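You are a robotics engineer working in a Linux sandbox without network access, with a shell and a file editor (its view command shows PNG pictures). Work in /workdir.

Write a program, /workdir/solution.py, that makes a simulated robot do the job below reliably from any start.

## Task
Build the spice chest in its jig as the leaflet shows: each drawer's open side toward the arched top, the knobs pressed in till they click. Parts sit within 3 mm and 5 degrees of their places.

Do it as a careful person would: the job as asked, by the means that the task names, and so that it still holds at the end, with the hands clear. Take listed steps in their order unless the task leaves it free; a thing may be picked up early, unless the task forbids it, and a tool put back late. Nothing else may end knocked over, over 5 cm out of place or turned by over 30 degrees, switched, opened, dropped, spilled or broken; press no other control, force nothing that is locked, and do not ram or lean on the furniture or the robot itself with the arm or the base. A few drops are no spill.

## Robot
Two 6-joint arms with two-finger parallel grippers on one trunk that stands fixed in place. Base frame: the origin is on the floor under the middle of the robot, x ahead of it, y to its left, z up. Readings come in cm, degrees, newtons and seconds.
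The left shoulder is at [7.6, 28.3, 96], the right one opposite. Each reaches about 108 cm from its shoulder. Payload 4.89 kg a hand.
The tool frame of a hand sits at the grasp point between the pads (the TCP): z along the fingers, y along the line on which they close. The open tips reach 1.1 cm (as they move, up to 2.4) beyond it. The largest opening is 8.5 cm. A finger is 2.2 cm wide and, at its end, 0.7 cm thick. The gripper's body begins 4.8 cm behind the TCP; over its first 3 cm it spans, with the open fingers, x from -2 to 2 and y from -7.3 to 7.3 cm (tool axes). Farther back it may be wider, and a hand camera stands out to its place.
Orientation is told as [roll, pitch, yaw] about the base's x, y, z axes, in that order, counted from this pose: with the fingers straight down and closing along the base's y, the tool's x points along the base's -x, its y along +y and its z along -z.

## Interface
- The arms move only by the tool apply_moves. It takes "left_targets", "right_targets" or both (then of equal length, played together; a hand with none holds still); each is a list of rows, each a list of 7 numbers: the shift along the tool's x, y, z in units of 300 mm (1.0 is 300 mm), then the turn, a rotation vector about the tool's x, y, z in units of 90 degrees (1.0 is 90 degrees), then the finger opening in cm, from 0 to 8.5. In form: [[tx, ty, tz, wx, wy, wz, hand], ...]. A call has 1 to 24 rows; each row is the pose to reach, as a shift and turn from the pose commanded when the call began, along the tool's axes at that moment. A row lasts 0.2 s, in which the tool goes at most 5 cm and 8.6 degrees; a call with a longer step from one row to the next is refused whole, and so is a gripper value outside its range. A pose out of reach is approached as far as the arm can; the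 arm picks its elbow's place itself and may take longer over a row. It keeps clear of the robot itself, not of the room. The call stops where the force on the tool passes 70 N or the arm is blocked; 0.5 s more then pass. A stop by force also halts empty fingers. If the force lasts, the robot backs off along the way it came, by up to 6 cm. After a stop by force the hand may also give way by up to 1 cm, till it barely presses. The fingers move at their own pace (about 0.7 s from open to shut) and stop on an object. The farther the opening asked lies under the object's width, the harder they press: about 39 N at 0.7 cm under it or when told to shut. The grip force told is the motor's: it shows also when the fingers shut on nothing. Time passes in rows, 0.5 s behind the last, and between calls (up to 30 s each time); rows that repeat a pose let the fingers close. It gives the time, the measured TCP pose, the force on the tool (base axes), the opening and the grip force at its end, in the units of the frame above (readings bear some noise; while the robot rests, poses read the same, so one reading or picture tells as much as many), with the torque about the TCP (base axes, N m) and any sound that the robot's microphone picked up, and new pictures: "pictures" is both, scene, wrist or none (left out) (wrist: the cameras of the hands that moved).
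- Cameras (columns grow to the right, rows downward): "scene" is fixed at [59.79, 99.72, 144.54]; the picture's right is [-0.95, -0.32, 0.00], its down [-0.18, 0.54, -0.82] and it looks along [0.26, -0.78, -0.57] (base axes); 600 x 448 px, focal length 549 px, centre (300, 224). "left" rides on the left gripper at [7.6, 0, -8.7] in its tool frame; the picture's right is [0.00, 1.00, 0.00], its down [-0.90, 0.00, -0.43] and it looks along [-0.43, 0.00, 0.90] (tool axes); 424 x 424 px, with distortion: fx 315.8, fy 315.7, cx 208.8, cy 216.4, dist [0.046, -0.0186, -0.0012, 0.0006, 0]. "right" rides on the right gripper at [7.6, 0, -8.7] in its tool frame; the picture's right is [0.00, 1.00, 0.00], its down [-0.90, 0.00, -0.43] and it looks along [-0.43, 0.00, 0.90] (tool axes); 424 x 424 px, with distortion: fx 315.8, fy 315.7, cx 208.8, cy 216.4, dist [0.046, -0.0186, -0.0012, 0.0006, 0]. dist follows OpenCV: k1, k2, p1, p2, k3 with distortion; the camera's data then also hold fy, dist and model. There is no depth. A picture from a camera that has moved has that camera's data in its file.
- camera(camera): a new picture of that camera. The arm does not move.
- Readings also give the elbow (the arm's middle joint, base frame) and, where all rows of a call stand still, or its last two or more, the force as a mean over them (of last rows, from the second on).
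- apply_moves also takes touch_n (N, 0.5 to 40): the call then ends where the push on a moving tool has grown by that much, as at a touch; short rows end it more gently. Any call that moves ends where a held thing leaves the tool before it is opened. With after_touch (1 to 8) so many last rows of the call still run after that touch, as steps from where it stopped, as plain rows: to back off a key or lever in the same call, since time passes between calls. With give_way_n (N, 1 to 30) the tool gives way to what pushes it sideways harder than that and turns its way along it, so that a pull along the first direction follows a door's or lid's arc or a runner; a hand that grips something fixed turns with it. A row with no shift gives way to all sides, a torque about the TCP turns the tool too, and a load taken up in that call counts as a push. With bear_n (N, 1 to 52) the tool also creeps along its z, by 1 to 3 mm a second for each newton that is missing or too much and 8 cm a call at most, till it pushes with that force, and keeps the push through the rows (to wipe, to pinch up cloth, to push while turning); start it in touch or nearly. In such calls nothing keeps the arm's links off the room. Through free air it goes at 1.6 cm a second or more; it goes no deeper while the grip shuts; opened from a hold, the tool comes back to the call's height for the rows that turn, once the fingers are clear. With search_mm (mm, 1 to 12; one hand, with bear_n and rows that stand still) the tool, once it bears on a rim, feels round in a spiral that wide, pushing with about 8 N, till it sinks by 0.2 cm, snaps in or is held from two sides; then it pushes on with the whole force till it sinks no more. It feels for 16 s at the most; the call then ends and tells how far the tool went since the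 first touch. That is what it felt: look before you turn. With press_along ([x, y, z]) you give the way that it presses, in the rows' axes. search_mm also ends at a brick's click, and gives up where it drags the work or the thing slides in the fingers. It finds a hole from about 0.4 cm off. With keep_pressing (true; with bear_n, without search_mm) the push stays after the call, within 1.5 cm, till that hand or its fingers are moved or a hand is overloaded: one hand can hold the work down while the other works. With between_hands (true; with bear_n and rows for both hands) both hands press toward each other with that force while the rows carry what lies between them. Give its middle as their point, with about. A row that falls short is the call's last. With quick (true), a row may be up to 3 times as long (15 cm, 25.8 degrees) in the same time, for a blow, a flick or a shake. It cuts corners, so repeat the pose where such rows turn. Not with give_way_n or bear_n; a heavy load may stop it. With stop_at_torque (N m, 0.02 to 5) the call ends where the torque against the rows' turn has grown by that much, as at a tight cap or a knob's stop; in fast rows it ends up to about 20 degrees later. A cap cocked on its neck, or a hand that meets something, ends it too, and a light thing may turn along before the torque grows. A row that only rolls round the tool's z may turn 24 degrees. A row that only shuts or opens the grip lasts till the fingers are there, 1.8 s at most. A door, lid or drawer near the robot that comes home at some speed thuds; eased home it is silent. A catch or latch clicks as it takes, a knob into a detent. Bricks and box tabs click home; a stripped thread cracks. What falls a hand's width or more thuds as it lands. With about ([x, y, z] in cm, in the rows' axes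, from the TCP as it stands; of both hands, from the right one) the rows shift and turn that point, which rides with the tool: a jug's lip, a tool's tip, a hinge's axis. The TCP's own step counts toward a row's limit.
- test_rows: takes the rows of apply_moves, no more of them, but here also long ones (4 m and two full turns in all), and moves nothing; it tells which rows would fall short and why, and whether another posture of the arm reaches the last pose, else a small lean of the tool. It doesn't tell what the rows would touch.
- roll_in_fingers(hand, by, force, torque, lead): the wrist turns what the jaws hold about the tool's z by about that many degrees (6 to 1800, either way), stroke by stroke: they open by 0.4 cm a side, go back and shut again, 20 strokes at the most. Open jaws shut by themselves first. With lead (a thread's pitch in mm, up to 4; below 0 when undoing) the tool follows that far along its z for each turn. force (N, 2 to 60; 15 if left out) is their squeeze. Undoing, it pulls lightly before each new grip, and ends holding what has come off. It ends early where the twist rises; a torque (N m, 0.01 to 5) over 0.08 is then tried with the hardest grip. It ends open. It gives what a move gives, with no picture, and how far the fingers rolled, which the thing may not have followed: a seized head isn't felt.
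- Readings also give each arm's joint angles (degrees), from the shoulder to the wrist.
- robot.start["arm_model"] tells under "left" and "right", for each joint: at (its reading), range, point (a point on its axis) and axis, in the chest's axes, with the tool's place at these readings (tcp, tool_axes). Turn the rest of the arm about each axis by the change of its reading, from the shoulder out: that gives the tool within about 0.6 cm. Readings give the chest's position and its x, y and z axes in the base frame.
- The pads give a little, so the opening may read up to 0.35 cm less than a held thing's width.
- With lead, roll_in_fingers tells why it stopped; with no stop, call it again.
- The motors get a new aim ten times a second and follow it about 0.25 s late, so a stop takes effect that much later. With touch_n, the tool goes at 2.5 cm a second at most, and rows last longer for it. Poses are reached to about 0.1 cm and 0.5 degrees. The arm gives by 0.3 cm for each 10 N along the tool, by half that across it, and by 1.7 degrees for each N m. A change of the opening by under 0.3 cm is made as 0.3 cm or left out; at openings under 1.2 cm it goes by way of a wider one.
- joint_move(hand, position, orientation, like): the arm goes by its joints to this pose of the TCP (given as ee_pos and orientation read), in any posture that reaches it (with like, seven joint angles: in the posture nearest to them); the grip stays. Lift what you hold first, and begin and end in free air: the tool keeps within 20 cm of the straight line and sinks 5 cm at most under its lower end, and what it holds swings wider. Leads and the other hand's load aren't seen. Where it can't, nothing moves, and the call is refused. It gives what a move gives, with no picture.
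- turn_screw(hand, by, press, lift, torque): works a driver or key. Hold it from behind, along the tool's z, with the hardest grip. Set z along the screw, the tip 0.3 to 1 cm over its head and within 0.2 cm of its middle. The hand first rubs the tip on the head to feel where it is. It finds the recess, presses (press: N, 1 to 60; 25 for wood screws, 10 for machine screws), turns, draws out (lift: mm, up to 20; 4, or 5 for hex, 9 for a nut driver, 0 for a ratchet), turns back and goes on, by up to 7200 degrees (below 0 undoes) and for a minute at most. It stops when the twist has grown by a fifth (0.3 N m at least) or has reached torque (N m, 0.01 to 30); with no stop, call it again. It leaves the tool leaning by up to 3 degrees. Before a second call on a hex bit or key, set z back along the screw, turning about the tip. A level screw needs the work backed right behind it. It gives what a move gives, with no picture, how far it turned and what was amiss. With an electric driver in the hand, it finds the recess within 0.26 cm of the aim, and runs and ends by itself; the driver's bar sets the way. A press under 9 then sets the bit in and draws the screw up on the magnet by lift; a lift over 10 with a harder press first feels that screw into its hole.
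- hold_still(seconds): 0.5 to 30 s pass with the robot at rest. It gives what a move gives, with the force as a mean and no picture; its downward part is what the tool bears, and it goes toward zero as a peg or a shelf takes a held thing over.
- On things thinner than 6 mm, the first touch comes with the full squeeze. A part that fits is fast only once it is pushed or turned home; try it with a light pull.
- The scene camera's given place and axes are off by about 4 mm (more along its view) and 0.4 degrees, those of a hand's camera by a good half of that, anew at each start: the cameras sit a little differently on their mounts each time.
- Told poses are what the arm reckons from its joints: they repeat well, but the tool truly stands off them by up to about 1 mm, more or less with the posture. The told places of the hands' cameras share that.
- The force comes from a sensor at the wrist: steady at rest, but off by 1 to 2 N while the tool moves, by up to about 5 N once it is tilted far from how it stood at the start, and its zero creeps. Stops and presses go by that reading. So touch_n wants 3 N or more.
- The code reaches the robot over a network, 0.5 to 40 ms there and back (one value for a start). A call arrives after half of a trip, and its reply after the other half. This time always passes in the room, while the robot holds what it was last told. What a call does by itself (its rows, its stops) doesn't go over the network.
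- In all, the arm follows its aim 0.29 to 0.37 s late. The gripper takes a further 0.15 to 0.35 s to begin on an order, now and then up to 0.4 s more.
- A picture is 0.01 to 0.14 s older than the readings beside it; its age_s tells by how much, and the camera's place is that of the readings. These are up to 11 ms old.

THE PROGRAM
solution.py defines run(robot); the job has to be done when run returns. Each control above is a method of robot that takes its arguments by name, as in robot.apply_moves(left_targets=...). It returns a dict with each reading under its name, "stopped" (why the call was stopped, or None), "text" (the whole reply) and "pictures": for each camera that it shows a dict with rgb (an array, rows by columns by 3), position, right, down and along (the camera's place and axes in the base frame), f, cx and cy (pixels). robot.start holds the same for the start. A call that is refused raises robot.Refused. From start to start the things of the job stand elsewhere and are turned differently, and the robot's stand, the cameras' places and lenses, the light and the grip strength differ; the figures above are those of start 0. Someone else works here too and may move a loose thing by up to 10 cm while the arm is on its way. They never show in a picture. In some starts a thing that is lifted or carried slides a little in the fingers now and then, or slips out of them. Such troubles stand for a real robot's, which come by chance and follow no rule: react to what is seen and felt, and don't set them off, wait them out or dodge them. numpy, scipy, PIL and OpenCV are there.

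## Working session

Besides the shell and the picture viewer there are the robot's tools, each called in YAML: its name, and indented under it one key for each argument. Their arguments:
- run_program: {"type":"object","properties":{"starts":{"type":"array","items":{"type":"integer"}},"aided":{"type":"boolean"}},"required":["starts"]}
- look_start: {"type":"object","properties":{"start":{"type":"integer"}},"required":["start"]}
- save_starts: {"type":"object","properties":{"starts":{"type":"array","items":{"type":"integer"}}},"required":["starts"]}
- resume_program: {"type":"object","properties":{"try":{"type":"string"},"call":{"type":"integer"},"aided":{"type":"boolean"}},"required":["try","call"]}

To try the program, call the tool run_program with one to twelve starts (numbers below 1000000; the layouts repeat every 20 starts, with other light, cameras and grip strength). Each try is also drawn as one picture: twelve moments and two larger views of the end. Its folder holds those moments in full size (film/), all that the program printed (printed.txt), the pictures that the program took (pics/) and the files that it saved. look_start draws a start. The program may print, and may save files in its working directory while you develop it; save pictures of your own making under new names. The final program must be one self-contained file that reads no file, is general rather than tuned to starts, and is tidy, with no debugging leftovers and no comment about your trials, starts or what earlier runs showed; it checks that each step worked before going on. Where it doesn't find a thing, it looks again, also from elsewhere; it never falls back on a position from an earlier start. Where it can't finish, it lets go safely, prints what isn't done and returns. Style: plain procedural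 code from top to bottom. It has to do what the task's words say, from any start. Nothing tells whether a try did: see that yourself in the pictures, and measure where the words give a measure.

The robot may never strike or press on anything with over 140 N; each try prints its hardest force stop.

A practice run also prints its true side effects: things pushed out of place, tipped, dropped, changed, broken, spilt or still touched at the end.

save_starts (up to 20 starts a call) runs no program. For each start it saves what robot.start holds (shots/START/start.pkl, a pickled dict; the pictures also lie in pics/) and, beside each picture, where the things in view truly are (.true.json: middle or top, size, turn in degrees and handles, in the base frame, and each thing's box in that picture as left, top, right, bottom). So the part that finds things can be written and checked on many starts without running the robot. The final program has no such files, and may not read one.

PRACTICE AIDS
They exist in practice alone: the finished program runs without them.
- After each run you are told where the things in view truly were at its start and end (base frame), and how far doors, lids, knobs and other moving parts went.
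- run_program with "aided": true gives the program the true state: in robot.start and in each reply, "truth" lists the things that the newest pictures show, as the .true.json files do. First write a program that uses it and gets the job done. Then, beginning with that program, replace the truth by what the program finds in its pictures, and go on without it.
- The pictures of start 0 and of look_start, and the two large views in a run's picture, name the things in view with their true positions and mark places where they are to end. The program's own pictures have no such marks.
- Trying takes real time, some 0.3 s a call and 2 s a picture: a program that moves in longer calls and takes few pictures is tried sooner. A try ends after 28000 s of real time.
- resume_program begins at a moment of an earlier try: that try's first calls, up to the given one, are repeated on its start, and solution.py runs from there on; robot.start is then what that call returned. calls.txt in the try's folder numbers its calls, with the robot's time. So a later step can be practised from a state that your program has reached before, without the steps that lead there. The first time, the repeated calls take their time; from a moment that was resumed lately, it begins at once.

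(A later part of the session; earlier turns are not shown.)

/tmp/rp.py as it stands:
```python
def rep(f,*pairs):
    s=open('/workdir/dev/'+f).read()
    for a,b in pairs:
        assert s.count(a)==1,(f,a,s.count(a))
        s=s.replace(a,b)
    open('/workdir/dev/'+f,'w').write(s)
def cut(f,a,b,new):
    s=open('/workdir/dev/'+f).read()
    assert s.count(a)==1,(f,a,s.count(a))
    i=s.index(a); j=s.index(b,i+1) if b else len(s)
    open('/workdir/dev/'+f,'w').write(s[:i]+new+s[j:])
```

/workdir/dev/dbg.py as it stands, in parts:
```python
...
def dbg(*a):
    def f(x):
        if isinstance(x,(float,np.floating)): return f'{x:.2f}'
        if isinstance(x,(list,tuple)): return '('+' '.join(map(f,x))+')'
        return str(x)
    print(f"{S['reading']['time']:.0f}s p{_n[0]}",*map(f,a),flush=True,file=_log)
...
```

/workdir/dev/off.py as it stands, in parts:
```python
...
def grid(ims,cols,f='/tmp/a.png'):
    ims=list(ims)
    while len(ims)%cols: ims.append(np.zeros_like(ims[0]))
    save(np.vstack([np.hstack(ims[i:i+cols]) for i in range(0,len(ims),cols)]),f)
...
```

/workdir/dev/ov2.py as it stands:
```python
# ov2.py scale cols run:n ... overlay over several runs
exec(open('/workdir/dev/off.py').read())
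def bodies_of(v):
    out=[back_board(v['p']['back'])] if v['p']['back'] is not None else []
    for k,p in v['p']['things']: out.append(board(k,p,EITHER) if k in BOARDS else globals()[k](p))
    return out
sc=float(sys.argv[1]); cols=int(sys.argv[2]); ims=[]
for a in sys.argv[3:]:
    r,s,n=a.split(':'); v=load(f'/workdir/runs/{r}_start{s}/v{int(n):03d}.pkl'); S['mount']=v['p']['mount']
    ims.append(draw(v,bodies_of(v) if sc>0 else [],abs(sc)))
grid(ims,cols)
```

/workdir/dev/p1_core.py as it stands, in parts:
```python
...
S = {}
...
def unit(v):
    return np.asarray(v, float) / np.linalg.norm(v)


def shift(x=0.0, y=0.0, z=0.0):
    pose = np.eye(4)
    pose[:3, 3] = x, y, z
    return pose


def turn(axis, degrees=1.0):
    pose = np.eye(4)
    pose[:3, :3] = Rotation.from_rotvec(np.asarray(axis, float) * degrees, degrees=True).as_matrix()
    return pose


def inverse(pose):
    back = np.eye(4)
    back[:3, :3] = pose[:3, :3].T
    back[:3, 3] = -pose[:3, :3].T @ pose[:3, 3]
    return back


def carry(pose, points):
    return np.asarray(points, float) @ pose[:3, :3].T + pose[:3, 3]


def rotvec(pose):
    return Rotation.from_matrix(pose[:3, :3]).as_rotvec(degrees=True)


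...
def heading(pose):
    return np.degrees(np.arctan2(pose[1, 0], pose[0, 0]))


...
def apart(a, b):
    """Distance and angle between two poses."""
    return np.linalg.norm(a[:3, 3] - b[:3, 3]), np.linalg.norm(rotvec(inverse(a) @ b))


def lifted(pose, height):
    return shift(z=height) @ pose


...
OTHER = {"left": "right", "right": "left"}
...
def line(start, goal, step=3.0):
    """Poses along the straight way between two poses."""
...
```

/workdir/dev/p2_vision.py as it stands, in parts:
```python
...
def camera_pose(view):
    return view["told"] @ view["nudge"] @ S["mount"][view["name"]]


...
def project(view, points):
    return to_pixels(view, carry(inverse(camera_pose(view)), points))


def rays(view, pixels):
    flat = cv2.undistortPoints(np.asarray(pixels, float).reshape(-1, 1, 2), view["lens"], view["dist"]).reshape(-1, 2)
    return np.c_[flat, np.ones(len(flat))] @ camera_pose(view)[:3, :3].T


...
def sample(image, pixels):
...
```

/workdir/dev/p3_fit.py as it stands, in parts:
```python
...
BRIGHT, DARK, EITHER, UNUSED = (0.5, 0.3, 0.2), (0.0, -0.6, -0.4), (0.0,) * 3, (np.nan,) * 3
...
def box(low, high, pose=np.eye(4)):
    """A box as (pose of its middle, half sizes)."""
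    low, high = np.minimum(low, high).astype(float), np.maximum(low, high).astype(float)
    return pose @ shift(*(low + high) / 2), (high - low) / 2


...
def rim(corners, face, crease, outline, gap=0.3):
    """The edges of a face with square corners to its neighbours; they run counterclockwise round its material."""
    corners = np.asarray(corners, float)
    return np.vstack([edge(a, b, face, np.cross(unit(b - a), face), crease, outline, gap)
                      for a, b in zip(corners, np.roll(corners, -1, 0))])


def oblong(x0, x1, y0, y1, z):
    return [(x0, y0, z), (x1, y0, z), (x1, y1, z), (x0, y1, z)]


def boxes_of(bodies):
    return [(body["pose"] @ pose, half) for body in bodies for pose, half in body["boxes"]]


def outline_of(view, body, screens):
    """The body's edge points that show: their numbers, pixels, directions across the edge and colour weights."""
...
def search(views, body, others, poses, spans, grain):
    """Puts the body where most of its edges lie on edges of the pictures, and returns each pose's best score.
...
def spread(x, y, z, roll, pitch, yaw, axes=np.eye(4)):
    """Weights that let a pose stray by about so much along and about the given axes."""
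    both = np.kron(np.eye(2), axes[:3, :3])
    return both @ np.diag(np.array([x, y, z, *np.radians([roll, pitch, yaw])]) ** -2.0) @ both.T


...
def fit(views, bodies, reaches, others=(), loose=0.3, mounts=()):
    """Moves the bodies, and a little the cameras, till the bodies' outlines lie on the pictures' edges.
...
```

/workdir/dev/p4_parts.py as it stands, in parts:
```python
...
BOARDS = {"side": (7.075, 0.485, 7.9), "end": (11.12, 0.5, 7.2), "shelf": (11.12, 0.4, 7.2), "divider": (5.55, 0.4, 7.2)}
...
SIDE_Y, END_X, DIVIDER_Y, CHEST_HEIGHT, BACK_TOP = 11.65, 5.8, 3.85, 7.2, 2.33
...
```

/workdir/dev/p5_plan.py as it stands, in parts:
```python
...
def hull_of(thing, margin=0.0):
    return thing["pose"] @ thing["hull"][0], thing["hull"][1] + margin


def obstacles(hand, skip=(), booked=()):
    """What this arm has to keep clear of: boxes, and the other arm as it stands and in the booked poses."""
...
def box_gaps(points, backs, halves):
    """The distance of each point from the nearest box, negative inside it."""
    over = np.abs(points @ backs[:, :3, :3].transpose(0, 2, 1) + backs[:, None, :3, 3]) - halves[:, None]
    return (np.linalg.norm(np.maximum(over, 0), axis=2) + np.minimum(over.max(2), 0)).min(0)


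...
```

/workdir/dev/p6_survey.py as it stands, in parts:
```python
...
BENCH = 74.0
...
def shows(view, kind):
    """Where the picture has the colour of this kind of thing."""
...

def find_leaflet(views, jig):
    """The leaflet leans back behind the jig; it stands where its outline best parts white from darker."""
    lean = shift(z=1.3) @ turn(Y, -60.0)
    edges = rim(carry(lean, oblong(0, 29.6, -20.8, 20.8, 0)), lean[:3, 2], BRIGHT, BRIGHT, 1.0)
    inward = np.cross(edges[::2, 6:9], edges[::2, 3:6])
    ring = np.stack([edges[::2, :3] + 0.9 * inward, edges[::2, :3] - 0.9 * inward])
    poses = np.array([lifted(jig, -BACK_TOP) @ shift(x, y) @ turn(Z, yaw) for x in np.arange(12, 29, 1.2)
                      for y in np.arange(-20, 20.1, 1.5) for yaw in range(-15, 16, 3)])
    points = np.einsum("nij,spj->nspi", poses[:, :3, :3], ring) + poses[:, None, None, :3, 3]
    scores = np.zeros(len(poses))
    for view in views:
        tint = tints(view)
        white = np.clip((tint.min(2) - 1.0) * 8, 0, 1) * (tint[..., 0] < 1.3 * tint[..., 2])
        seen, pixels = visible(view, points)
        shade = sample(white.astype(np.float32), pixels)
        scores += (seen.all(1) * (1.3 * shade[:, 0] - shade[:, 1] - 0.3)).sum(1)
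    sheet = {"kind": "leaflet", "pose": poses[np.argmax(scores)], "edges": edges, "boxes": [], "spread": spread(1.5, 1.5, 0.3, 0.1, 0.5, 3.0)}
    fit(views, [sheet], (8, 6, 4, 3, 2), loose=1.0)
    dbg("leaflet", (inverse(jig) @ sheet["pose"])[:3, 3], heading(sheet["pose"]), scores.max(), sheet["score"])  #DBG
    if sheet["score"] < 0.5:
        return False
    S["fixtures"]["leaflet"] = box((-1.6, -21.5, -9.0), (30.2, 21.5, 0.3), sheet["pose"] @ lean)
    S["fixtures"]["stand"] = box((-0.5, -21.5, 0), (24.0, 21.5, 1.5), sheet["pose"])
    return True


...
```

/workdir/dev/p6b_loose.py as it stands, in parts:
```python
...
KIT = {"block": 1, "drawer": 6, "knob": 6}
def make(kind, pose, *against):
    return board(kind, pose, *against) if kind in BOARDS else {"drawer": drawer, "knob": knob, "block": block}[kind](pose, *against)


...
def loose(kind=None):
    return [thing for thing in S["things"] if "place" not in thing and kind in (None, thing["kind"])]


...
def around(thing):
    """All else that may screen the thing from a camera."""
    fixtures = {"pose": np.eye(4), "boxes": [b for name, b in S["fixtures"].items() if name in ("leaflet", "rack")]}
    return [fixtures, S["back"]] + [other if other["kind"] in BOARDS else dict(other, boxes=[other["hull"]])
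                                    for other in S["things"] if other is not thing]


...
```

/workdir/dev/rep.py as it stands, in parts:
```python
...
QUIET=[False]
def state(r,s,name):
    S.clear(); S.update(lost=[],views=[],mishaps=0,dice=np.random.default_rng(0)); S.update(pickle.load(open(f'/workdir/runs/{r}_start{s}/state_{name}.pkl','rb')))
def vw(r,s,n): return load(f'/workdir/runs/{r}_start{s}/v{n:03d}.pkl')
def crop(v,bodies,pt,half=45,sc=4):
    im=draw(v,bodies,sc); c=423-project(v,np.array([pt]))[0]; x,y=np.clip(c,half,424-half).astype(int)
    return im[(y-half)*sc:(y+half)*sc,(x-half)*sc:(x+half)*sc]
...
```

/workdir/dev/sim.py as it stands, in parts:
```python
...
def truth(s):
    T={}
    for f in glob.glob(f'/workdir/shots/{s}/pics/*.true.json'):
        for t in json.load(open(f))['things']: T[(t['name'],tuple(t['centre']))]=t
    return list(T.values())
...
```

run_program:
  starts: [132,64,130,138,133]

```text
start 132: the program ran to its end; ended at 102 s after 46 calls; force stops 0; side effects: none; picture: runs/028_start132/film.png
truly, at the start (base frame, cm): divider middle [75.8, 39.9, 78.4], turned -78.0 degrees; side board middle [79.6, 40.8, 78.7], turned -78.0 degrees; divider middle [83.4, 41.6, 78.4], turned 102.0 degrees; side board middle [87.2, 42.4, 78.7], turned 102.0 degrees; end board middle [91.0, 43.3, 78.4], turned -78.0 degrees; notched shelf board middle [94.9, 44.1, 78.4], turned -78.0 degrees; end board middle [98.7, 45.0, 78.4], turned 102.0 degrees; spice drawer middle [89.8, -26.3, 77.6], turned -178.0 degrees; spice drawer middle [69.1, -3.0, 77.6], turned 85.0 degrees; spice drawer middle [110.4, -24.8, 77.6], turned -154.0 degrees; spice drawer middle [67.3, 13.0, 77.6], turned 60.0 degrees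; spice drawer middle [94.3, -12.9, 77.6], turned -40.0 degrees; spice drawer middle [71.5, -37.5, 77.6], turned -10.0 degrees; turned knob middle [71.3, 4.8, 75.0], turned 162.0 degrees; turned knob middle [82.8, -22.9, 75.0], turned 138.0 degrees; turned knob middle [65.2, -22.9, 75.0], turned -10.0 degrees
truly, at the end (base frame, cm): divider middle [75.8, 39.9, 78.4], turned -78.0 degrees; side board middle [79.6, 40.8, 78.7], turned -78.0 degrees; divider middle [83.4, 41.6, 78.4], turned 102.0 degrees; side board middle [87.2, 42.4, 78.7], turned 102.0 degrees; end board middle [91.0, 43.3, 78.4], turned -78.0 degrees; notched shelf board middle [94.9, 44.1, 78.4], turned -78.0 degrees; end board middle [98.7, 45.0, 78.4], turned 102.0 degrees; spice drawer middle [89.8, -26.3, 77.6], turned -178.0 degrees; spice drawer middle [69.1, -3.0, 77.6], turned 85.0 degrees; spice drawer middle [110.4, -24.8, 77.6], turned -154.0 degrees; spice drawer middle [67.3, 13.0, 77.6], turned 60.0 degrees; spice drawer middle [94.3, -12.9, 77.6], turned -40.0 degrees; spice drawer middle [71.5, -37.5, 77.6], turned -10.0 degrees; turned knob middle [82.8, -22.9, 75.0], turned 138.0 degrees; turned knob middle [65.2, -22.9, 75.0], turned -10.0 degrees; turned knob middle [64.0, -29.0, 75.0], turned -33.0 degrees

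start 64: the program ran to its end; ended at 102 s after 45 calls; force stops 0; side effects: none; picture: runs/028_start64/film.png
truly, at the start (base frame, cm): divider middle [73.8, 38.9, 78.4], turned -95.0 degrees; side board middle [77.6, 38.5, 78.7], turned -95.0 degrees; divider middle [81.5, 38.2, 78.4], turned 85.0 degrees; side board middle [85.4, 37.8, 78.7], turned 85.0 degrees; end board middle [89.3, 37.5, 78.4], turned -95.0 degrees; notched shelf board middle [93.2, 37.1, 78.4], turned -95.0 degrees; end board middle [97.1, 36.8, 78.4], turned 85.0 degrees; spice drawer middle [85.6, -19.2, 77.6], turned 122.0 degrees; spice drawer middle [107.5, -33.1, 77.6], turned -119.0 degrees; spice drawer middle [89.3, -29.2, 77.6], turned -140.0 degrees; spice drawer middle [98.9, -22.0, 77.6], turned 177.0 degrees; spice drawer middle [74.6, -38.3, 77.6], turned -142.0 degrees; spice drawer middle [94.9, -42.3, 77.6], turned 55.0 degrees; turned knob middle [96.9, -14.6, 75.0], turned 156.0 degrees; turned knob middle [85.8, -12.2, 74.8], turned 26.0 degrees; turned knob middle [79.8, -15.1, 74.8], turned -26.0 degrees
truly, at the end (base frame, cm): divider middle [73.8, 38.9, 78.4], turned -95.0 degrees; side board middle [77.6, 38.5, 78.7], turned -95.0 degrees; divider middle [81.5, 38.2, 78.4], turned 85.0 degrees; side board middle [85.4, 37.8, 78.7], turned 85.0 degrees; end board middle [89.3, 37.5, 78.4], turned -95.0 degrees; notched shelf board middle [93.2, 37.1, 78.4], turned -95.0 degrees; end board middle [97.1, 36.8, 78.4], turned 85.0 degrees; spice drawer middle [85.6, -19.2, 77.6], turned 122.0 degrees; spice drawer middle [107.5, -33.1, 77.6], turned -119.0 degrees; spice drawer middle [89.3, -29.2, 77.6], turned -140.0 degrees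; spice drawer middle [98.9, -22.0, 77.6], turned 177.0 degrees; spice drawer middle [74.6, -38.3, 77.6], turned -142.0 degrees; spice drawer middle [94.9, -42.3, 77.6], turned 55.0 degrees; turned knob middle [96.9, -14.6, 75.0], turned 156.0 degrees; turned knob middle [85.8, -12.2, 74.8], turned 26.0 degrees; turned knob middle [79.8, -15.1, 74.8], turned -26.0 degrees

start 130: the program ran to its end; ended at 103 s after 46 calls; force stops 0; side effects: none; picture: runs/028_start130/film.png
truly, at the start (base frame, cm): divider middle [76.1, 49.7, 78.4], turned -79.0 degrees; side board middle [79.9, 50.5, 78.7], turned -79.0 degrees; divider middle [83.7, 51.2, 78.4], turned 101.0 degrees; side board middle [87.6, 51.9, 78.7], turned 101.0 degrees; end board middle [91.4, 52.7, 78.4], turned -79.0 degrees; notched shelf board middle [95.2, 53.4, 78.4], turned -79.0 degrees; end board middle [99.1, 54.2, 78.4], turned 101.0 degrees; spice drawer middle [69.3, -1.1, 77.6], turned -20.0 degrees; spice drawer middle [74.3, -27.4, 77.6], turned -133.0 degrees; spice drawer middle [81.4, -38.3, 77.6], turned -126.0 degrees; spice drawer middle [89.8, -9.5, 77.6], turned 154.0 degrees; spice drawer middle [87.7, -19.8, 77.6], turned -38.0 degrees; spice drawer middle [103.0, -21.0, 77.6], turned -56.0 degrees; turned knob middle [82.3, -9.2, 75.0], turned -174.0 degrees; turned knob middle [62.2, 12.4, 75.0], turned -161.0 degrees; turned knob middle [99.1, -30.0, 75.0], turned 1.0 degrees
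truly, at the end (base frame, cm): divider middle [76.1, 49.7, 78.4], turned -79.0 degrees; side board middle [79.9, 50.5, 78.7], turned -79.0 degrees; divider middle [83.7, 51.2, 78.4], turned 101.0 degrees; side board middle [87.6, 51.9, 78.7], turned 101.0 degrees; end board middle [91.4, 52.7, 78.4], turned -79.0 degrees; notched shelf board middle [95.2, 53.4, 78.4], turned -79.0 degrees; end board middle [99.1, 54.2, 78.4], turned 101.0 degrees; spice drawer middle [69.3, -1.1, 77.6], turned -20.0 degrees; spice drawer middle [74.3, -27.4, 77.6], turned -133.0 degrees; spice drawer middle [81.4, -38.3, 77.6], turned -126.0 degrees; spice drawer middle [89.8, -9.5, 77.6], turned 154.0 degrees; spice drawer middle [87.7, -19.8, 77.6], turned -38.0 degrees; spice drawer middle [103.0, -21.0, 77.6], turned -56.0 degrees; turned knob middle [82.3, -9.2, 75.0], turned -174.0 degrees; turned knob middle [62.2, 12.4, 75.0], turned -161.0 degrees; turned knob middle [99.1, -30.0, 75.0], turned 1.0 degrees

start 138: the program ran to its end; ended at 105 s after 46 calls; force stops 0; side effects: none; picture: runs/028_start138/film.png
truly, at the start (base frame, cm): divider middle [75.6, 44.1, 78.4], turned -93.0 degrees; side board middle [79.5, 43.8, 78.7], turned -93.0 degrees; divider middle [83.4, 43.6, 78.4], turned 87.0 degrees; side board middle [87.3, 43.4, 78.7], turned 87.0 degrees; end board middle [91.1, 43.2, 78.4], turned -93.0 degrees; notched shelf board middle [95.0, 42.9, 78.4], turned -93.0 degrees; end board middle [98.9, 42.7, 78.4], turned 87.0 degrees; spice drawer middle [83.4, -36.7, 77.6], turned -172.0 degrees; spice drawer middle [107.9, -27.8, 77.6], turned 134.0 degrees; spice drawer middle [97.2, -36.2, 77.6], turned -107.0 degrees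; spice drawer middle [103.4, -5.5, 77.6], turned 86.0 degrees; spice drawer middle [97.2, -19.1, 77.6], turned 139.0 degrees; spice drawer middle [82.9, -13.8, 77.6], turned 79.0 degrees; turned knob middle [71.5, 16.5, 75.0], turned -78.0 degrees; turned knob middle [65.7, -8.7, 74.8], turned 78.0 degrees; turned knob middle [82.0, -26.4, 75.0], turned -149.0 degrees
truly, at the end (base frame, cm): divider middle [75.6, 44.1, 78.4], turned -93.0 degrees; side board middle [79.5, 43.8, 78.7], turned -93.0 degrees; divider middle [83.4, 43.6, 78.4], turned 87.0 degrees; side board middle [87.3, 43.4, 78.7], turned 87.0 degrees; end board middle [91.1, 43.2, 78.4], turned -93.0 degrees; notched shelf board middle [95.0, 42.9, 78.4], turned -93.0 degrees; end board middle [98.9, 42.7, 78.4], turned 87.0 degrees; spice drawer middle [83.4, -36.7, 77.6], turned -172.0 degrees; spice drawer middle [107.9, -27.8, 77.6], turned 134.0 degrees; spice drawer middle [97.2, -36.2, 77.6], turned -107.0 degrees; spice drawer middle [103.4, -5.5, 77.6], turned 86.0 degrees; spice drawer middle [97.2, -19.1, 77.6], turned 139.0 degrees; spice drawer middle [82.9, -13.8, 77.6], turned 79.0 degrees; turned knob middle [71.5, 16.5, 75.0], turned -78.0 degrees; turned knob middle [65.7, -8.7, 74.8], turned 78.0 degrees; turned knob middle [82.0, -26.4, 75.0], turned -149.0 degrees

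start 133: the program ran to its end; ended at 105 s after 45 calls; force stops 0; side effects: none; picture: runs/028_start133/film.png
truly, at the start (base frame, cm): divider middle [77.1, 41.4, 78.4], turned -99.0 degrees; side board middle [80.9, 40.8, 78.7], turned -99.0 degrees; divider middle [84.8, 40.2, 78.4], turned 81.0 degrees; side board middle [88.6, 39.6, 78.7], turned 81.0 degrees; end board middle [92.5, 39.0, 78.4], turned -99.0 degrees; notched shelf board middle [96.3, 38.4, 78.4], turned -99.0 degrees; end board middle [100.2, 37.8, 78.4], turned 81.0 degrees; spice drawer middle [91.8, -20.6, 77.6], turned 155.0 degrees; spice drawer middle [95.7, -28.9, 77.6], turned 179.0 degrees; spice drawer middle [87.4, -33.0, 77.6], turned 91.0 degrees; spice drawer middle [104.9, -31.6, 77.6], turned -121.0 degrees; spice drawer middle [73.9, -42.7, 77.6], turned 64.0 degrees; spice drawer middle [88.0, -44.7, 77.6], turned -5.0 degrees; turned knob middle [68.0, 11.2, 75.0], turned -131.0 degrees; turned knob middle [62.7, -11.6, 75.6], turned -107.0 degrees; turned knob middle [99.2, -18.2, 75.0], turned 56.0 degrees
truly, at the end (base frame, cm): divider middle [77.1, 41.4, 78.4], turned -99.0 degrees; side board middle [80.9, 40.8, 78.7], turned -99.0 degrees; divider middle [84.8, 40.2, 78.4], turned 81.0 degrees; side board middle [88.6, 39.6, 78.7], turned 81.0 degrees; end board middle [92.5, 39.0, 78.4], turned -99.0 degrees; notched shelf board middle [96.3, 38.4, 78.4], turned -99.0 degrees; end board middle [100.2, 37.8, 78.4], turned 81.0 degrees; spice drawer middle [91.8, -20.6, 77.6], turned 155.0 degrees; spice drawer middle [95.7, -28.9, 77.6], turned 179.0 degrees; spice drawer middle [87.4, -33.0, 77.6], turned 91.0 degrees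; spice drawer middle [104.9, -31.6, 77.6], turned -121.0 degrees; spice drawer middle [73.9, -42.7, 77.6], turned 64.0 degrees; spice drawer middle [88.0, -44.7, 77.6], turned -5.0 degrees; turned knob middle [62.7, -11.6, 75.6], turned -107.0 degrees; turned knob middle [99.2, -18.2, 75.0], turned 56.0 degrees; turned knob middle [63.5, 4.7, 75.0], turned 68.0 degrees
```

```bash
cd /workdir/dev; cat > cmp.py <<'E'
exec(open('/workdir/dev/rep.py').read())
r=sys.argv[1]
for s in sys.argv[2:]:
    d=f'/workdir/runs/{r}_start{s}'; L=open(d+'/log.txt').read().split('\n')
    print('==',s,[l.split(' ',2)[2][:60] for l in L if ' boards ' in l or 'leaflet' in l], sum('find' in l and 'False' in l for l in L),'false finds')
    state(r,s,'all'); print({h:S['bench'][h][1].round() for h in OTHER})
    T=[np.array(t['centre']) for t in truth(int(s)%20) if t['name']=='spice drawer']
    print([(t['kind'][0],round(t['score'],2),t.get('doubt'),round(min(np.linalg.norm(c-hull_of(t)[0][:3,3]) for c in T),2) if t['kind']=='drawer' else '') for t in loose() if t['kind'] in KIT])
E
python3 cmp.py 028 132 64 130 138 133 | sed 's/np.float64//g; s/array//g'; python3 ov2.py 1.2 2 028:138:13 028:138:15 028:132:12 028:133:14
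```

```text
== 132 ['leaflet [22.06 -8.42 -2.59] 4.12 4.00 0.93', 'boards [0.87 0.89 0.94 0.99 0.87 0.86 0.81]'] 0 false finds
{'left': ([183., 230., 237.], dtype=float32), 'right': ([193., 209., 202.], dtype=float32)}
[('b', (0.97), None, ''), ('d', (0.98), None, (0.1)), ('d', (0.88), None, (0.08)), ('d', (1.0), None, (0.08)), ('d', (0.9), 1, (0.03)), ('d', (0.99), 1, (0.11)), ('d', (0.84), 1, (0.09)), ('k', (0.96), None, ''), ('k', (0.99), None, ''), ('k', (0.98), None, ''), ('k', (0.99), None, ''), ('k', (0.99), None, ''), ('k', (0.97), None, '')]
== 64 ['leaflet [20.06 -1.67 -2.43] -3.79 26.45 0.81', 'boards [0.85 0.88 0.86 0.96 0.87 0.83 0.84]'] 0 false finds
{'left': ([222., 224., 203.], dtype=float32), 'right': ([181., 193., 182.], dtype=float32)}
[('b', (0.96), None, ''), ('d', (0.99), None, (0.11)), ('d', (0.99), None, (0.17)), ('d', (0.91), None, (0.08)), ('d', (0.98), None, (0.13)), ('d', (0.89), 1, (0.16)), ('d', (0.89), None, (0.1)), ('k', (0.95), None, ''), ('k', (1.0), None, ''), ('k', (0.96), None, ''), ('k', (0.99), None, ''), ('k', (0.95), None, ''), ('k', (0.97), None, '')]
== 130 ['leaflet [18.36  2.01 -2.32] -2.20 16.15 0.99', 'boards [0.84 0.87 0.87 0.96 0.84 0.84 0.85]'] 0 false finds
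{'left': ([201., 214., 197.], dtype=float32), 'right': ([170., 177., 161.], dtype=float32)}
[('b', (0.97), None, ''), ('d', (1.0), None, (0.07)), ('d', (0.96), None, (0.09)), ('d', (0.98), None, (0.14)), ('d', (0.9), None, (0.07)), ('d', (0.98), None, (0.11)), ('d', (0.81), None, (0.09)), ('k', (1.0), None, ''), ('k', (0.94), None, ''), ('k', (0.96), None, ''), ('k', (0.92), None, ''), ('k', (0.88), None, ''), ('k', (0.99), None, '')]
== 138 ['leaflet [20.    9.84 -2.65] -0.40 37.55 0.98', 'boards [0.8  0.8  0.88 0.95 0.84 0.79 0.76]'] 0 false finds
{'left': ([221., 208., 190.], dtype=float32), 'right': ([189., 191., 177.], dtype=float32)}
[('b', (0.98), None, ''), ('d', (0.99), None, (0.14)), ('d', (0.99), None, (0.14)), ('d', (0.83), None, (0.08)), ('d', (0.83), None, (0.09)), ('d', (0.9), None, (0.08)), ('d', (0.88), None, (0.06)), ('k', (0.94), None, ''), ('k', (0.99), None, ''), ('k', (0.96), None, ''), ('k', (1.0), None, ''), ('k', (0.97), None, ''), ('k', (0.95), None, '')]
== 133 ['leaflet [22.71 19.47 -2.28] -1.82 4.44 0.51', 'boards [0.83 0.81 0.83 0.98 0.78 0.81 0.79]'] 2 false finds
{'left': ([218., 228., 221.], dtype=float32), 'right': ([171., 189., 189.], dtype=float32)}
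[('b', (0.96), None, ''), ('d', (0.84), None, (0.15)), ('d', (0.94), None, (0.16)), ('d', (0.82), 1, (0.14)), ('d', (0.9), None, (0.08)), ('d', (0.89), 1, (0.15)), ('d', (0.92), None, (0.16)), ('k', (0.95), None, ''), ('k', (0.96), None, ''), ('k', (0.95), None, ''), ('k', (0.98), None, ''), ('k', (0.89), None, ''), ('k', (0.96), None, '')]
```

View /tmp/a.png

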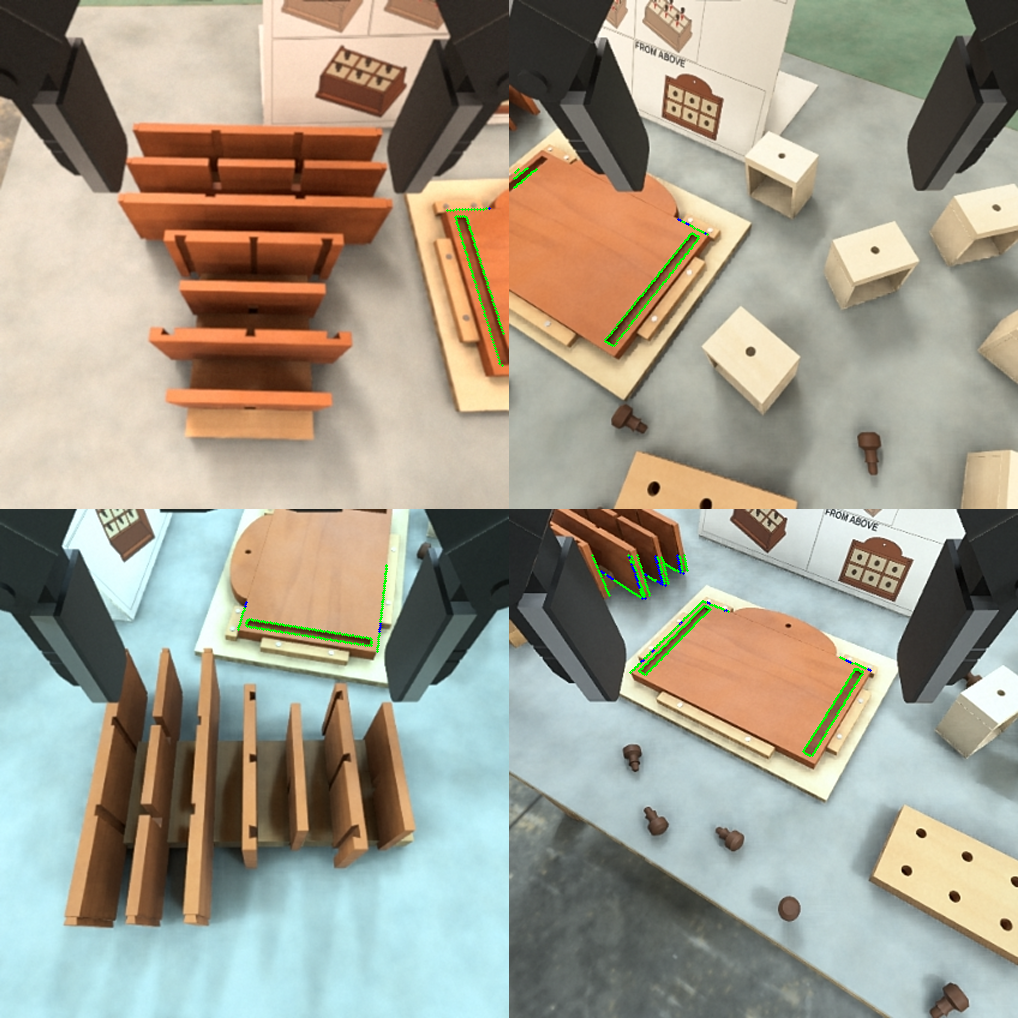

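```bash
cd /workdir/dev; cat > /tmp/t12.py <<'E'
exec(open('/workdir/dev/rep.py').read())
import re
def find2(views,jig,grain,col):
    lean = shift(z=1.3) @ turn(Y, -60.0)
    edges = rim(carry(lean, oblong(0, 29.6, -20.8, 20.8, 0)), lean[:3, 2], col, col, 1.0)
    sheet = {"kind": "leaflet", "edges": edges, "boxes": [], "spread": spread(1.5, 1.5, 0.3, 0.1, 0.5, 3.0)}
    poses = [lifted(jig, -BACK_TOP) @ shift(20, y) @ turn(Z, yaw) for y in range(-18, 19, 6) for yaw in range(-15, 16, 2)]
    sc=search(views, sheet, [], poses, (8 * jig[:3, 0], 3 * jig[:3, 1]), grain)
    fit(views, [sheet], (6, 4, 3, 2), loose=1.0)
    return (inverse(jig) @ sheet["pose"])[:2, 3].round(1), round(heading(sheet["pose"])), round(sc.max()), round(sheet["score"],2)
for d in sorted(glob.glob('/workdir/runs/02[458]_start*'),key=lambda d:int(d.split('start')[1])%20):
    L=[l for l in open(d+'/log.txt') if ' leaflet ' in l]
    if not L: continue
    r,s=re.findall(r'(\d+)_start(\d+)',d)[0]; state(r,s,'survey'); n=int(L[0].split()[1][1:])
    S['mount']={k:np.eye(4) for k in OTHER}
    vs=[vw(r,s,k) for k in range(1,n+1)]; t0=time.time()
    print(int(s)%20,s,' '.join(L[0].split()[3:]),'|',*find2(vs,S['back']['pose'],0.5,(0.2,0.3,0.5)),f'{time.time()-t0:.1f}')
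E
python3 /tmp/t12.py
```

```text
0 40 [19.79 0.53 -2.81] 0.08 59.79 1.00 | [20.1  0.6] 0 74 1.0 1.3
1 61 [19.04 0.72 -2.39] -6.40 12.51 0.92 | [18.8  0.6] -6 69 0.89 1.2
2 42 [19.29 -2.61 -2.59] 12.02 45.53 0.93 | [19.4 -2.1] 12 59 0.93 1.1
2 62 [19.38 -3.83 -2.36] 12.13 31.00 0.82 | [19.3 -2.6] 12 53 0.84 1.1
3 63 [20.73 2.52 -2.23] -2.07 -5.28 0.92 | [20.4  2.7] -2 90 0.95 1.1
4 44 [19.92 -1.45 -2.5 ] -3.97 34.64 0.93 | [20.1 -1.7] -4 82 0.94 1.0
4 64 [20.06 -1.67 -2.43] -3.79 26.45 0.81 | [20.  -1.5] -4 76 0.93 1.0
5 65 [20.79 0.93 -2.45] -1.31 49.45 0.85 | [20.6  1. ] -1 70 0.85 1.1
5 45 [20.78 0.98 -2.3 ] -1.43 43.21 0.81 | [21.3  0.7] -1 65 0.81 1.2
6 46 [18.01 4.91 -2.52] 2.47 18.39 0.93 | [18.   4.9] 2 86 0.93 1.0
6 66 [18.23 5. -2.65] 2.54 43.44 0.94 | [18.5  4.6] 3 77 0.94 1.2
7 67 [20.4 -4.36 -2.7 ] 1.85 40.40 0.93 | [20.3 -4.3] 2 79 0.93 1.2
8 48 [16. 3.23 -2.69] 7.79 72.11 0.98 | [16.   3.1] 8 84 0.98 1.2
8 68 [16.05 3.17 -2.53] 7.70 2.97 0.94 | [15.9  3. ] 8 83 0.93 1.2
9 49 [20.19 -1.74 -2.72] -0.04 37.47 0.97 | [20.  -1.7] 0 76 0.97 1.2
10 50 [18.33 2.06 -2.96] -2.18 54.36 0.99 | [18.3  2.2] -2 80 0.99 1.2
10 130 [18.36 2.01 -2.32] -2.20 16.15 0.99 | [18.2  1.6] -2 88 0.99 1.3
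11 71 [21.2 -9.79 -2.61] 3.68 45.54 0.96 | [21.7 -9.8] 4 71 0.97 1.1
12 132 [22.06 -8.42 -2.59] 4.12 4.00 0.93 | [22.1 -8.5] 4 82 0.93 1.2
13 133 [22.71 19.47 -2.28] -1.82 4.44 0.51 | [22.2  4.3] -2 77 0.94 1.3
15 75 [17.23 7.06 -2.78] 0.25 43.11 0.89 | [17.5  7.1] 0 66 0.89 1.1
18 78 [20.11 9.91 -2.3 ] -0.63 43.98 0.99 | [20.   9.8] -1 91 0.99 1.2
18 138 [20. 9.84 -2.65] -0.40 37.55 0.98 | [19.9  9.9] 0 85 0.97 1.2
```

```bash
cd /workdir/dev; python3 - <<'E'
exec(open('/tmp/rp.py').read())
cut('p6_survey.py','def find_leaflet','    S["fixtures"]["leaflet"] = box((-1.6','''def find_leaflet(views, jig):
    """Finds the white sheet that leans back behind the jig, and books the room that it takes up."""
    lean, white = shift(z=1.3) @ turn(Y, -60.0), (0.2, 0.3, 0.5)
    edges = rim(carry(lean, oblong(0, 29.6, -20.8, 20.8, 0)), lean[:3, 2], white, white, 1.0)
    sheet = {"kind": "leaflet", "edges": edges, "boxes": [], "spread": spread(1.5, 1.5, 0.3, 0.1, 0.5, 3.0)}
    poses = [lifted(jig, -BACK_TOP) @ shift(20, y) @ turn(Z, yaw) for y in range(-18, 19, 6) for yaw in range(-15, 16, 2)]
    search(views, sheet, [], poses, (8 * jig[:3, 0], 3 * jig[:3, 1]), 0.5)
    fit(views, [sheet], (6, 4, 3, 2), loose=1.0)
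    dbg("leaflet", (inverse(jig) @ sheet["pose"])[:3, 3], heading(sheet["pose"]), sheet["score"])  #DBG
    if sheet["score"] < 0.65:
        return False
''')
E
python3 ov2.py -0.9 4 025:61:35 025:62:19 025:65:66 025:67:19 025:68:33 025:68:34 025:78:44 025:75:19
```

```text
(no output)
```

View /tmp/a.png

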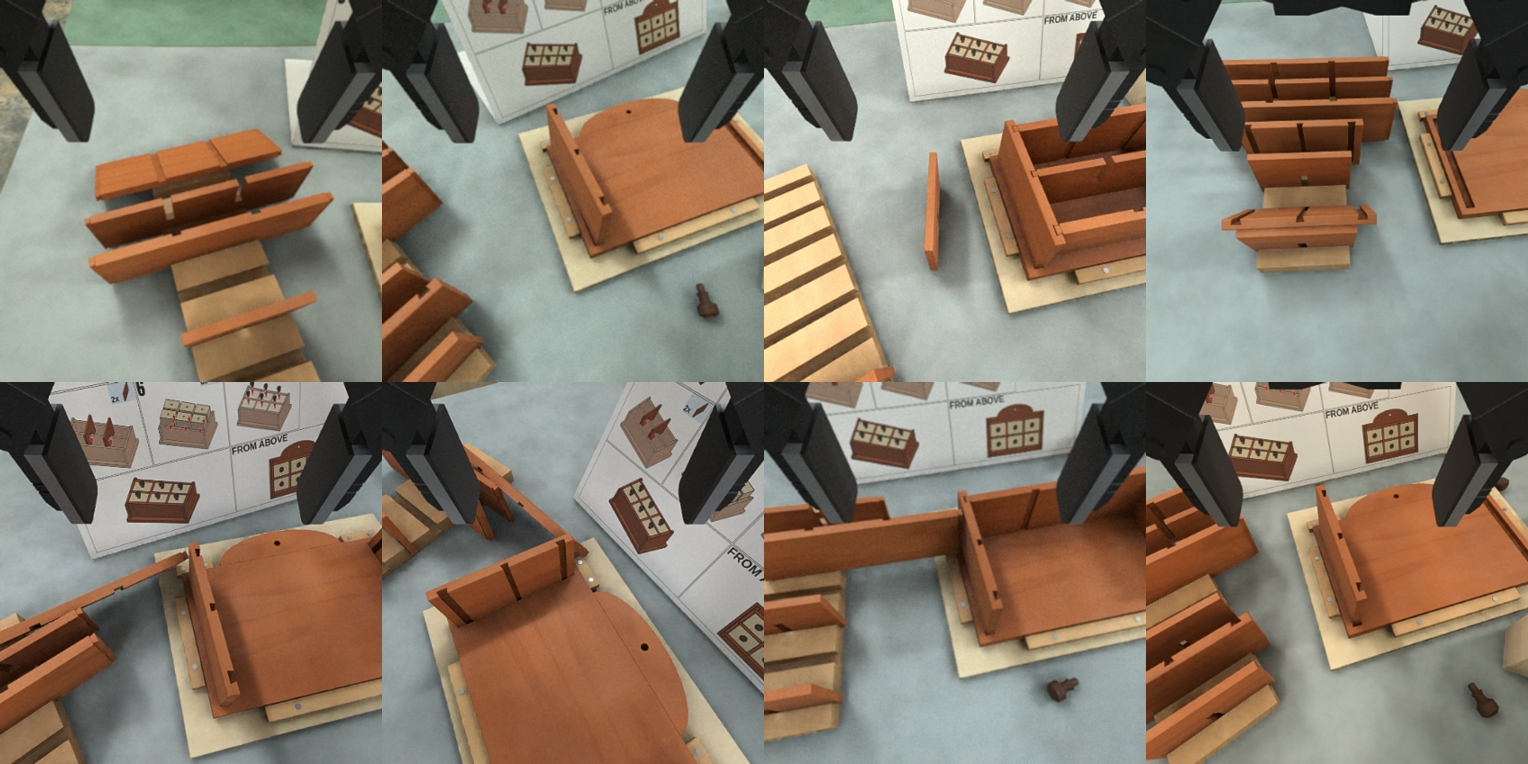

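```bash
cd /workdir/dev; cat > p6c_fallen.py <<'E'


# ---------------------------------------------------------------- finding fallen parts

def new_segments(view, kind):
    """Straight edges in the picture that border on this kind's colour and belong to nothing known, as pairs of pixels."""
    known = np.zeros(view["rgb"].shape[:2], np.uint8)
    for thing in (S["back"], *S["things"]):
        columns, rows = outline_of(view, thing, boxes_of(around(thing) if "hull" in thing else S["things"]))[1].round().astype(int).T
        known[rows, columns] = 1
    wanted = cv2.dilate(shows(view, kind).astype(np.uint8), np.ones((7, 7))) > cv2.dilate(known, np.ones((5, 5)))
    detector = cv2.createLineSegmentDetector(cv2.LSD_REFINE_STD, 0.8, 0.8, 1.0)
    found = [detector.detect(view["rgb"][..., colour].astype(np.uint8))[0] for colour in (0, 2)]
    ends = np.vstack([np.zeros((0, 4))] + [lines.reshape(-1, 4) for lines in found if lines is not None]).reshape(-1, 2, 2)
    along = np.linspace(ends[:, 0], ends[:, 1], 12, axis=1)
    return ends[(np.linalg.norm(ends[:, 0] - ends[:, 1], axis=1) > 16) & (sample(wanted.astype(np.float32), along).mean(1) > 0.5)]


def new_lines(views, kind):
    """The lines in space on which such edges of several pictures agree, as pairs of ends, the best borne out first."""
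    segments, lines = [new_segments(view, kind) for view in views], [np.zeros((0, 2, 3))]
    for (a, first), (b, second) in itertools.permutations([pair for pair in zip(views, segments) if len(pair[1])], 2):
        origin, ways, others = camera_pose(a)[:3, 3], rays(a, first).reshape(-1, 2, 3), rays(b, second).reshape(-1, 2, 3)
        planes = np.cross(others[:, 0], others[:, 1])
        depths = (planes @ (camera_pose(b)[:3, 3] - origin)) / (ways @ planes.T + 1e-9)
        lines.append((origin + ways[:, :, None] * depths[..., None]).transpose(0, 2, 1, 3).reshape(-1, 2, 3))
    lines = np.vstack(lines)
    lengths = np.linalg.norm(lines[:, 0] - lines[:, 1], axis=1)
    lines = lines[np.all(np.abs(lines[..., 2] - BENCH - 9.0) < 9.3, 1) & (lengths > 2.5) & (lengths < 24.0)]
    points, votes = np.linspace(lines[:, 0], lines[:, 1], 12, axis=1), np.zeros(len(lines))
    for view, ends in zip(views, segments):
        drawn = cv2.polylines(np.zeros(view["rgb"].shape[:2], np.uint8), list((ends * 8).astype(np.int32)), False, 255, 2, cv2.LINE_AA, 3)
        votes += sample(drawn / np.float32(255), project(view, points)).mean(1)
    chosen = []
    for k in np.argsort(-(votes - 1.7) * np.sqrt(np.linalg.norm(lines[:, 0] - lines[:, 1], axis=1)))[:200]:
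        if all(np.linalg.norm(np.cross(lines[k] - a, unit(b - a)), axis=1).max() > 0.6 for a, b in chosen):
            chosen.append(lines[k])
    return chosen[:10]


def frame(point, way):
    """A pose at the point with its x axis along the way."""
    pose = shift(*point)
    pose[:3, :3] = Rotation.align_vectors(way, X)[0].as_matrix()
    return pose


def in_any_light(kind, pose):
    """A part whose faces may be lit in any way."""
    part = make(kind, pose)
    part["edges"][:, 12:] = EITHER * 2
    return part


def sunk(part):
    """How deep the part would stand in anything else."""
    backs, halves, _ = obstacles("left", [part, "unseen"])
    middle, half = hull_of(part)
    return -box_gaps(carry(middle, list(itertools.product(*[np.linspace(-h, h, 2 + int(h)) for h in half]))), backs, halves).min()


def find_fallen(views, kind, last):
    """A board or a drawer in any pose at all, or None. Of turns that look alike, that nearest to its last pose is taken."""
    body = in_any_light(kind, last)
    (middle, half), others = body["hull"], around(body)
    axes = np.eye(4) if kind in BOARDS else turn(Y, 90)
    size = np.abs(axes[:3, :3] @ half)
    guesses = []
    for a, b in new_lines(views, kind):
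        poses = [frame((a + b) / 2, way) @ turn(X, roll) @ shift(0, *size[1:]) @ axes @ inverse(middle) for way in (a - b, b - a) for roll in range(0, 360, 6)]
        poses = [pose for pose in poses if (pose @ middle)[2, 3] - np.abs(pose[2, :3]) @ half > BENCH - 1.5]
        if poses:
            play_room = max(size[0] - np.linalg.norm(a - b) / 2, 0.0) + 0.5
            scores = search(views, body, others, poses, (play_room * unit(b - a),), 0.25)
            guesses.append((scores.max(), body["pose"]))
    fits = []
    for _, pose in sorted(guesses, key=lambda guess: -guess[0])[:4]:
        for flip in (np.eye(4), turn(X, 180), turn(Y, 180), turn(Z, 180)):
            part = dict(body, pose=pose @ middle @ flip @ inverse(middle), spread=spread(1, 1, 1, 8, 8, 8))
            fit(views, [part], (6, 4, 3, 2, 1.5), others, loose=0.2)
            dbg("fallen", kind, _, part["score"], part["seen"], sunk(part), hull_of(part)[0][:3, 3], rotvec(part["pose"]))  #DBG
            if part["score"] > 0.6 and part["seen"] > 120 and sunk(part) < 0.6:
                fits.append((part["score"] - apart(part["pose"], last)[1] / 6000, part))
    return max(fits, key=lambda entry: entry[0], default=(0, None))[1]
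E
cat > /tmp/t13.py <<'E'
exec(open('/workdir/dev/rep.py').read())
import re
ims=[]
for a in sys.argv[2:]:
    r,s=a.split(':'); state(r,s,'lost'); QUIET[0]=len(sys.argv)>3
    ns=[int(x) for x in re.findall(r'\d+',[l for l in open(f'/workdir/runs/{r}_start{s}/log.txt') if 'VIEWS' in l][0].split('VIEWS')[1])]
    vs=[vw(r,s,n) for n in ns[:int(sys.argv[1])]]; part=S['lost'][0]; t0=time.time()
    f=find_fallen(vs,part['kind'],part['pose'])
    print(s,part['kind'],f and (round(f['score'],2),f['seen'],hull_of(f)[0][:3,3].round(1),f['pose'][:3,2].round(2),round(apart(f['pose'],part['pose'])[1]),round(sunk(f),2)),f'{time.time()-t0:.0f}s')
    if f: ims.append(crop(vs[1],[f],hull_of(f)[0][:3,3],110,2)[::1,::1][:440,:440])
if ims: grid([cv2.resize(i,(300,300),interpolation=cv2.INTER_AREA) for i in ims],5)
E
python3 /tmp/t13.py 3 025:{61,62,63,65,66,67,68,71,75,78} | sed 's/np.float64//g; s/array//g'
```

```text
61 end ((0.78), (1059.0), ([102.9,  42.2,  76.1]), ([ 0.88,  0.25, -0.41]), 114, (-0.05)) 8s
62 side None 7s
63 end ((0.88), (900.0), ([79.2,  1. , 80. ]), ([-0.,  0.,  1.]), 0, (0.47)) 8s
65 divider ((0.99), (509.0), ([85.8, 27.4, 77.7]), ([-0., -0.,  1.]), 21, (-0.07)) 3s
66 shelf None 13s
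67 side ((0.61), (562.0), ([77.6, 37. , 79.3]), ([ 0.63, -0.04, -0.78]), 142, (0.48)) 7s
68 end None 9s
71 end ((0.62), (613.0), ([78.1, -4. , 80.1]), ([-0.27, -0.  , -0.96]), 180, (0.48)) 10s
75 side None 6s
78 end ((0.91), (561.0), ([89.6, 35.1, 80.1]), ([ 0.01, -0.01, -1.  ]), 179, (-0.08)) 8s
```

```bash
cd /workdir/dev; cat > /tmp/t14.py <<'E'
exec(open('/workdir/dev/rep.py').read())
import re
ims=[]
for a in sys.argv[2:]:
    r,s=a.split(':'); state(r,s,'lost')
    ns=[int(x) for x in re.findall(r'\d+',[l for l in open(f'/workdir/runs/{r}_start{s}/log.txt') if 'VIEWS' in l][0].split('VIEWS')[1])]
    vs=[vw(r,s,n) for n in ns[:int(sys.argv[1])]]; kind=S['lost'][0]['kind']
    L=new_lines(vs,kind)
    print(s,[ (l.mean(0).round(1).tolist(),round(float(np.linalg.norm(l[0]-l[1])))) for l in L[:5]])
    for v in vs:
        im=v['rgb'].copy(); 
        for e in new_segments(v,kind): cv2.line(im,*map(tuple,e.round().astype(int).tolist()),(0,255,0),1)
        for l in L[:4]: cv2.line(im,*map(tuple,project(v,l).round().astype(int).tolist()),(0,0,255),1)
        ims.append(im[::-1,::-1])
grid(ims,int(sys.argv[1]))
E
python3 /tmp/t14.py 3 025:62 025:68 025:66
```

```text
62 [([85.1, 13.1, 84.0], 14), ([83.1, 14.9, 81.0], 7), ([95.6, 5.9, 76.2], 3), ([96.4, 0.6, 76.5], 4), ([96.7, 0.7, 76.0], 4)]
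68 [([101.1, 25.4, 77.1], 7), ([100.6, 25.3, 77.7], 7), ([101.5, 25.6, 76.7], 7), ([91.9, 36.9, 76.6], 9), ([100.3, 25.6, 78.1], 6)]
66 [([90.8, 46.1, 81.6], 13), ([90.9, 46.4, 81.4], 15), ([90.8, 45.9, 81.9], 14), ([90.0, 33.3, 80.6], 8), ([90.2, 49.7, 82.1], 7)]
```

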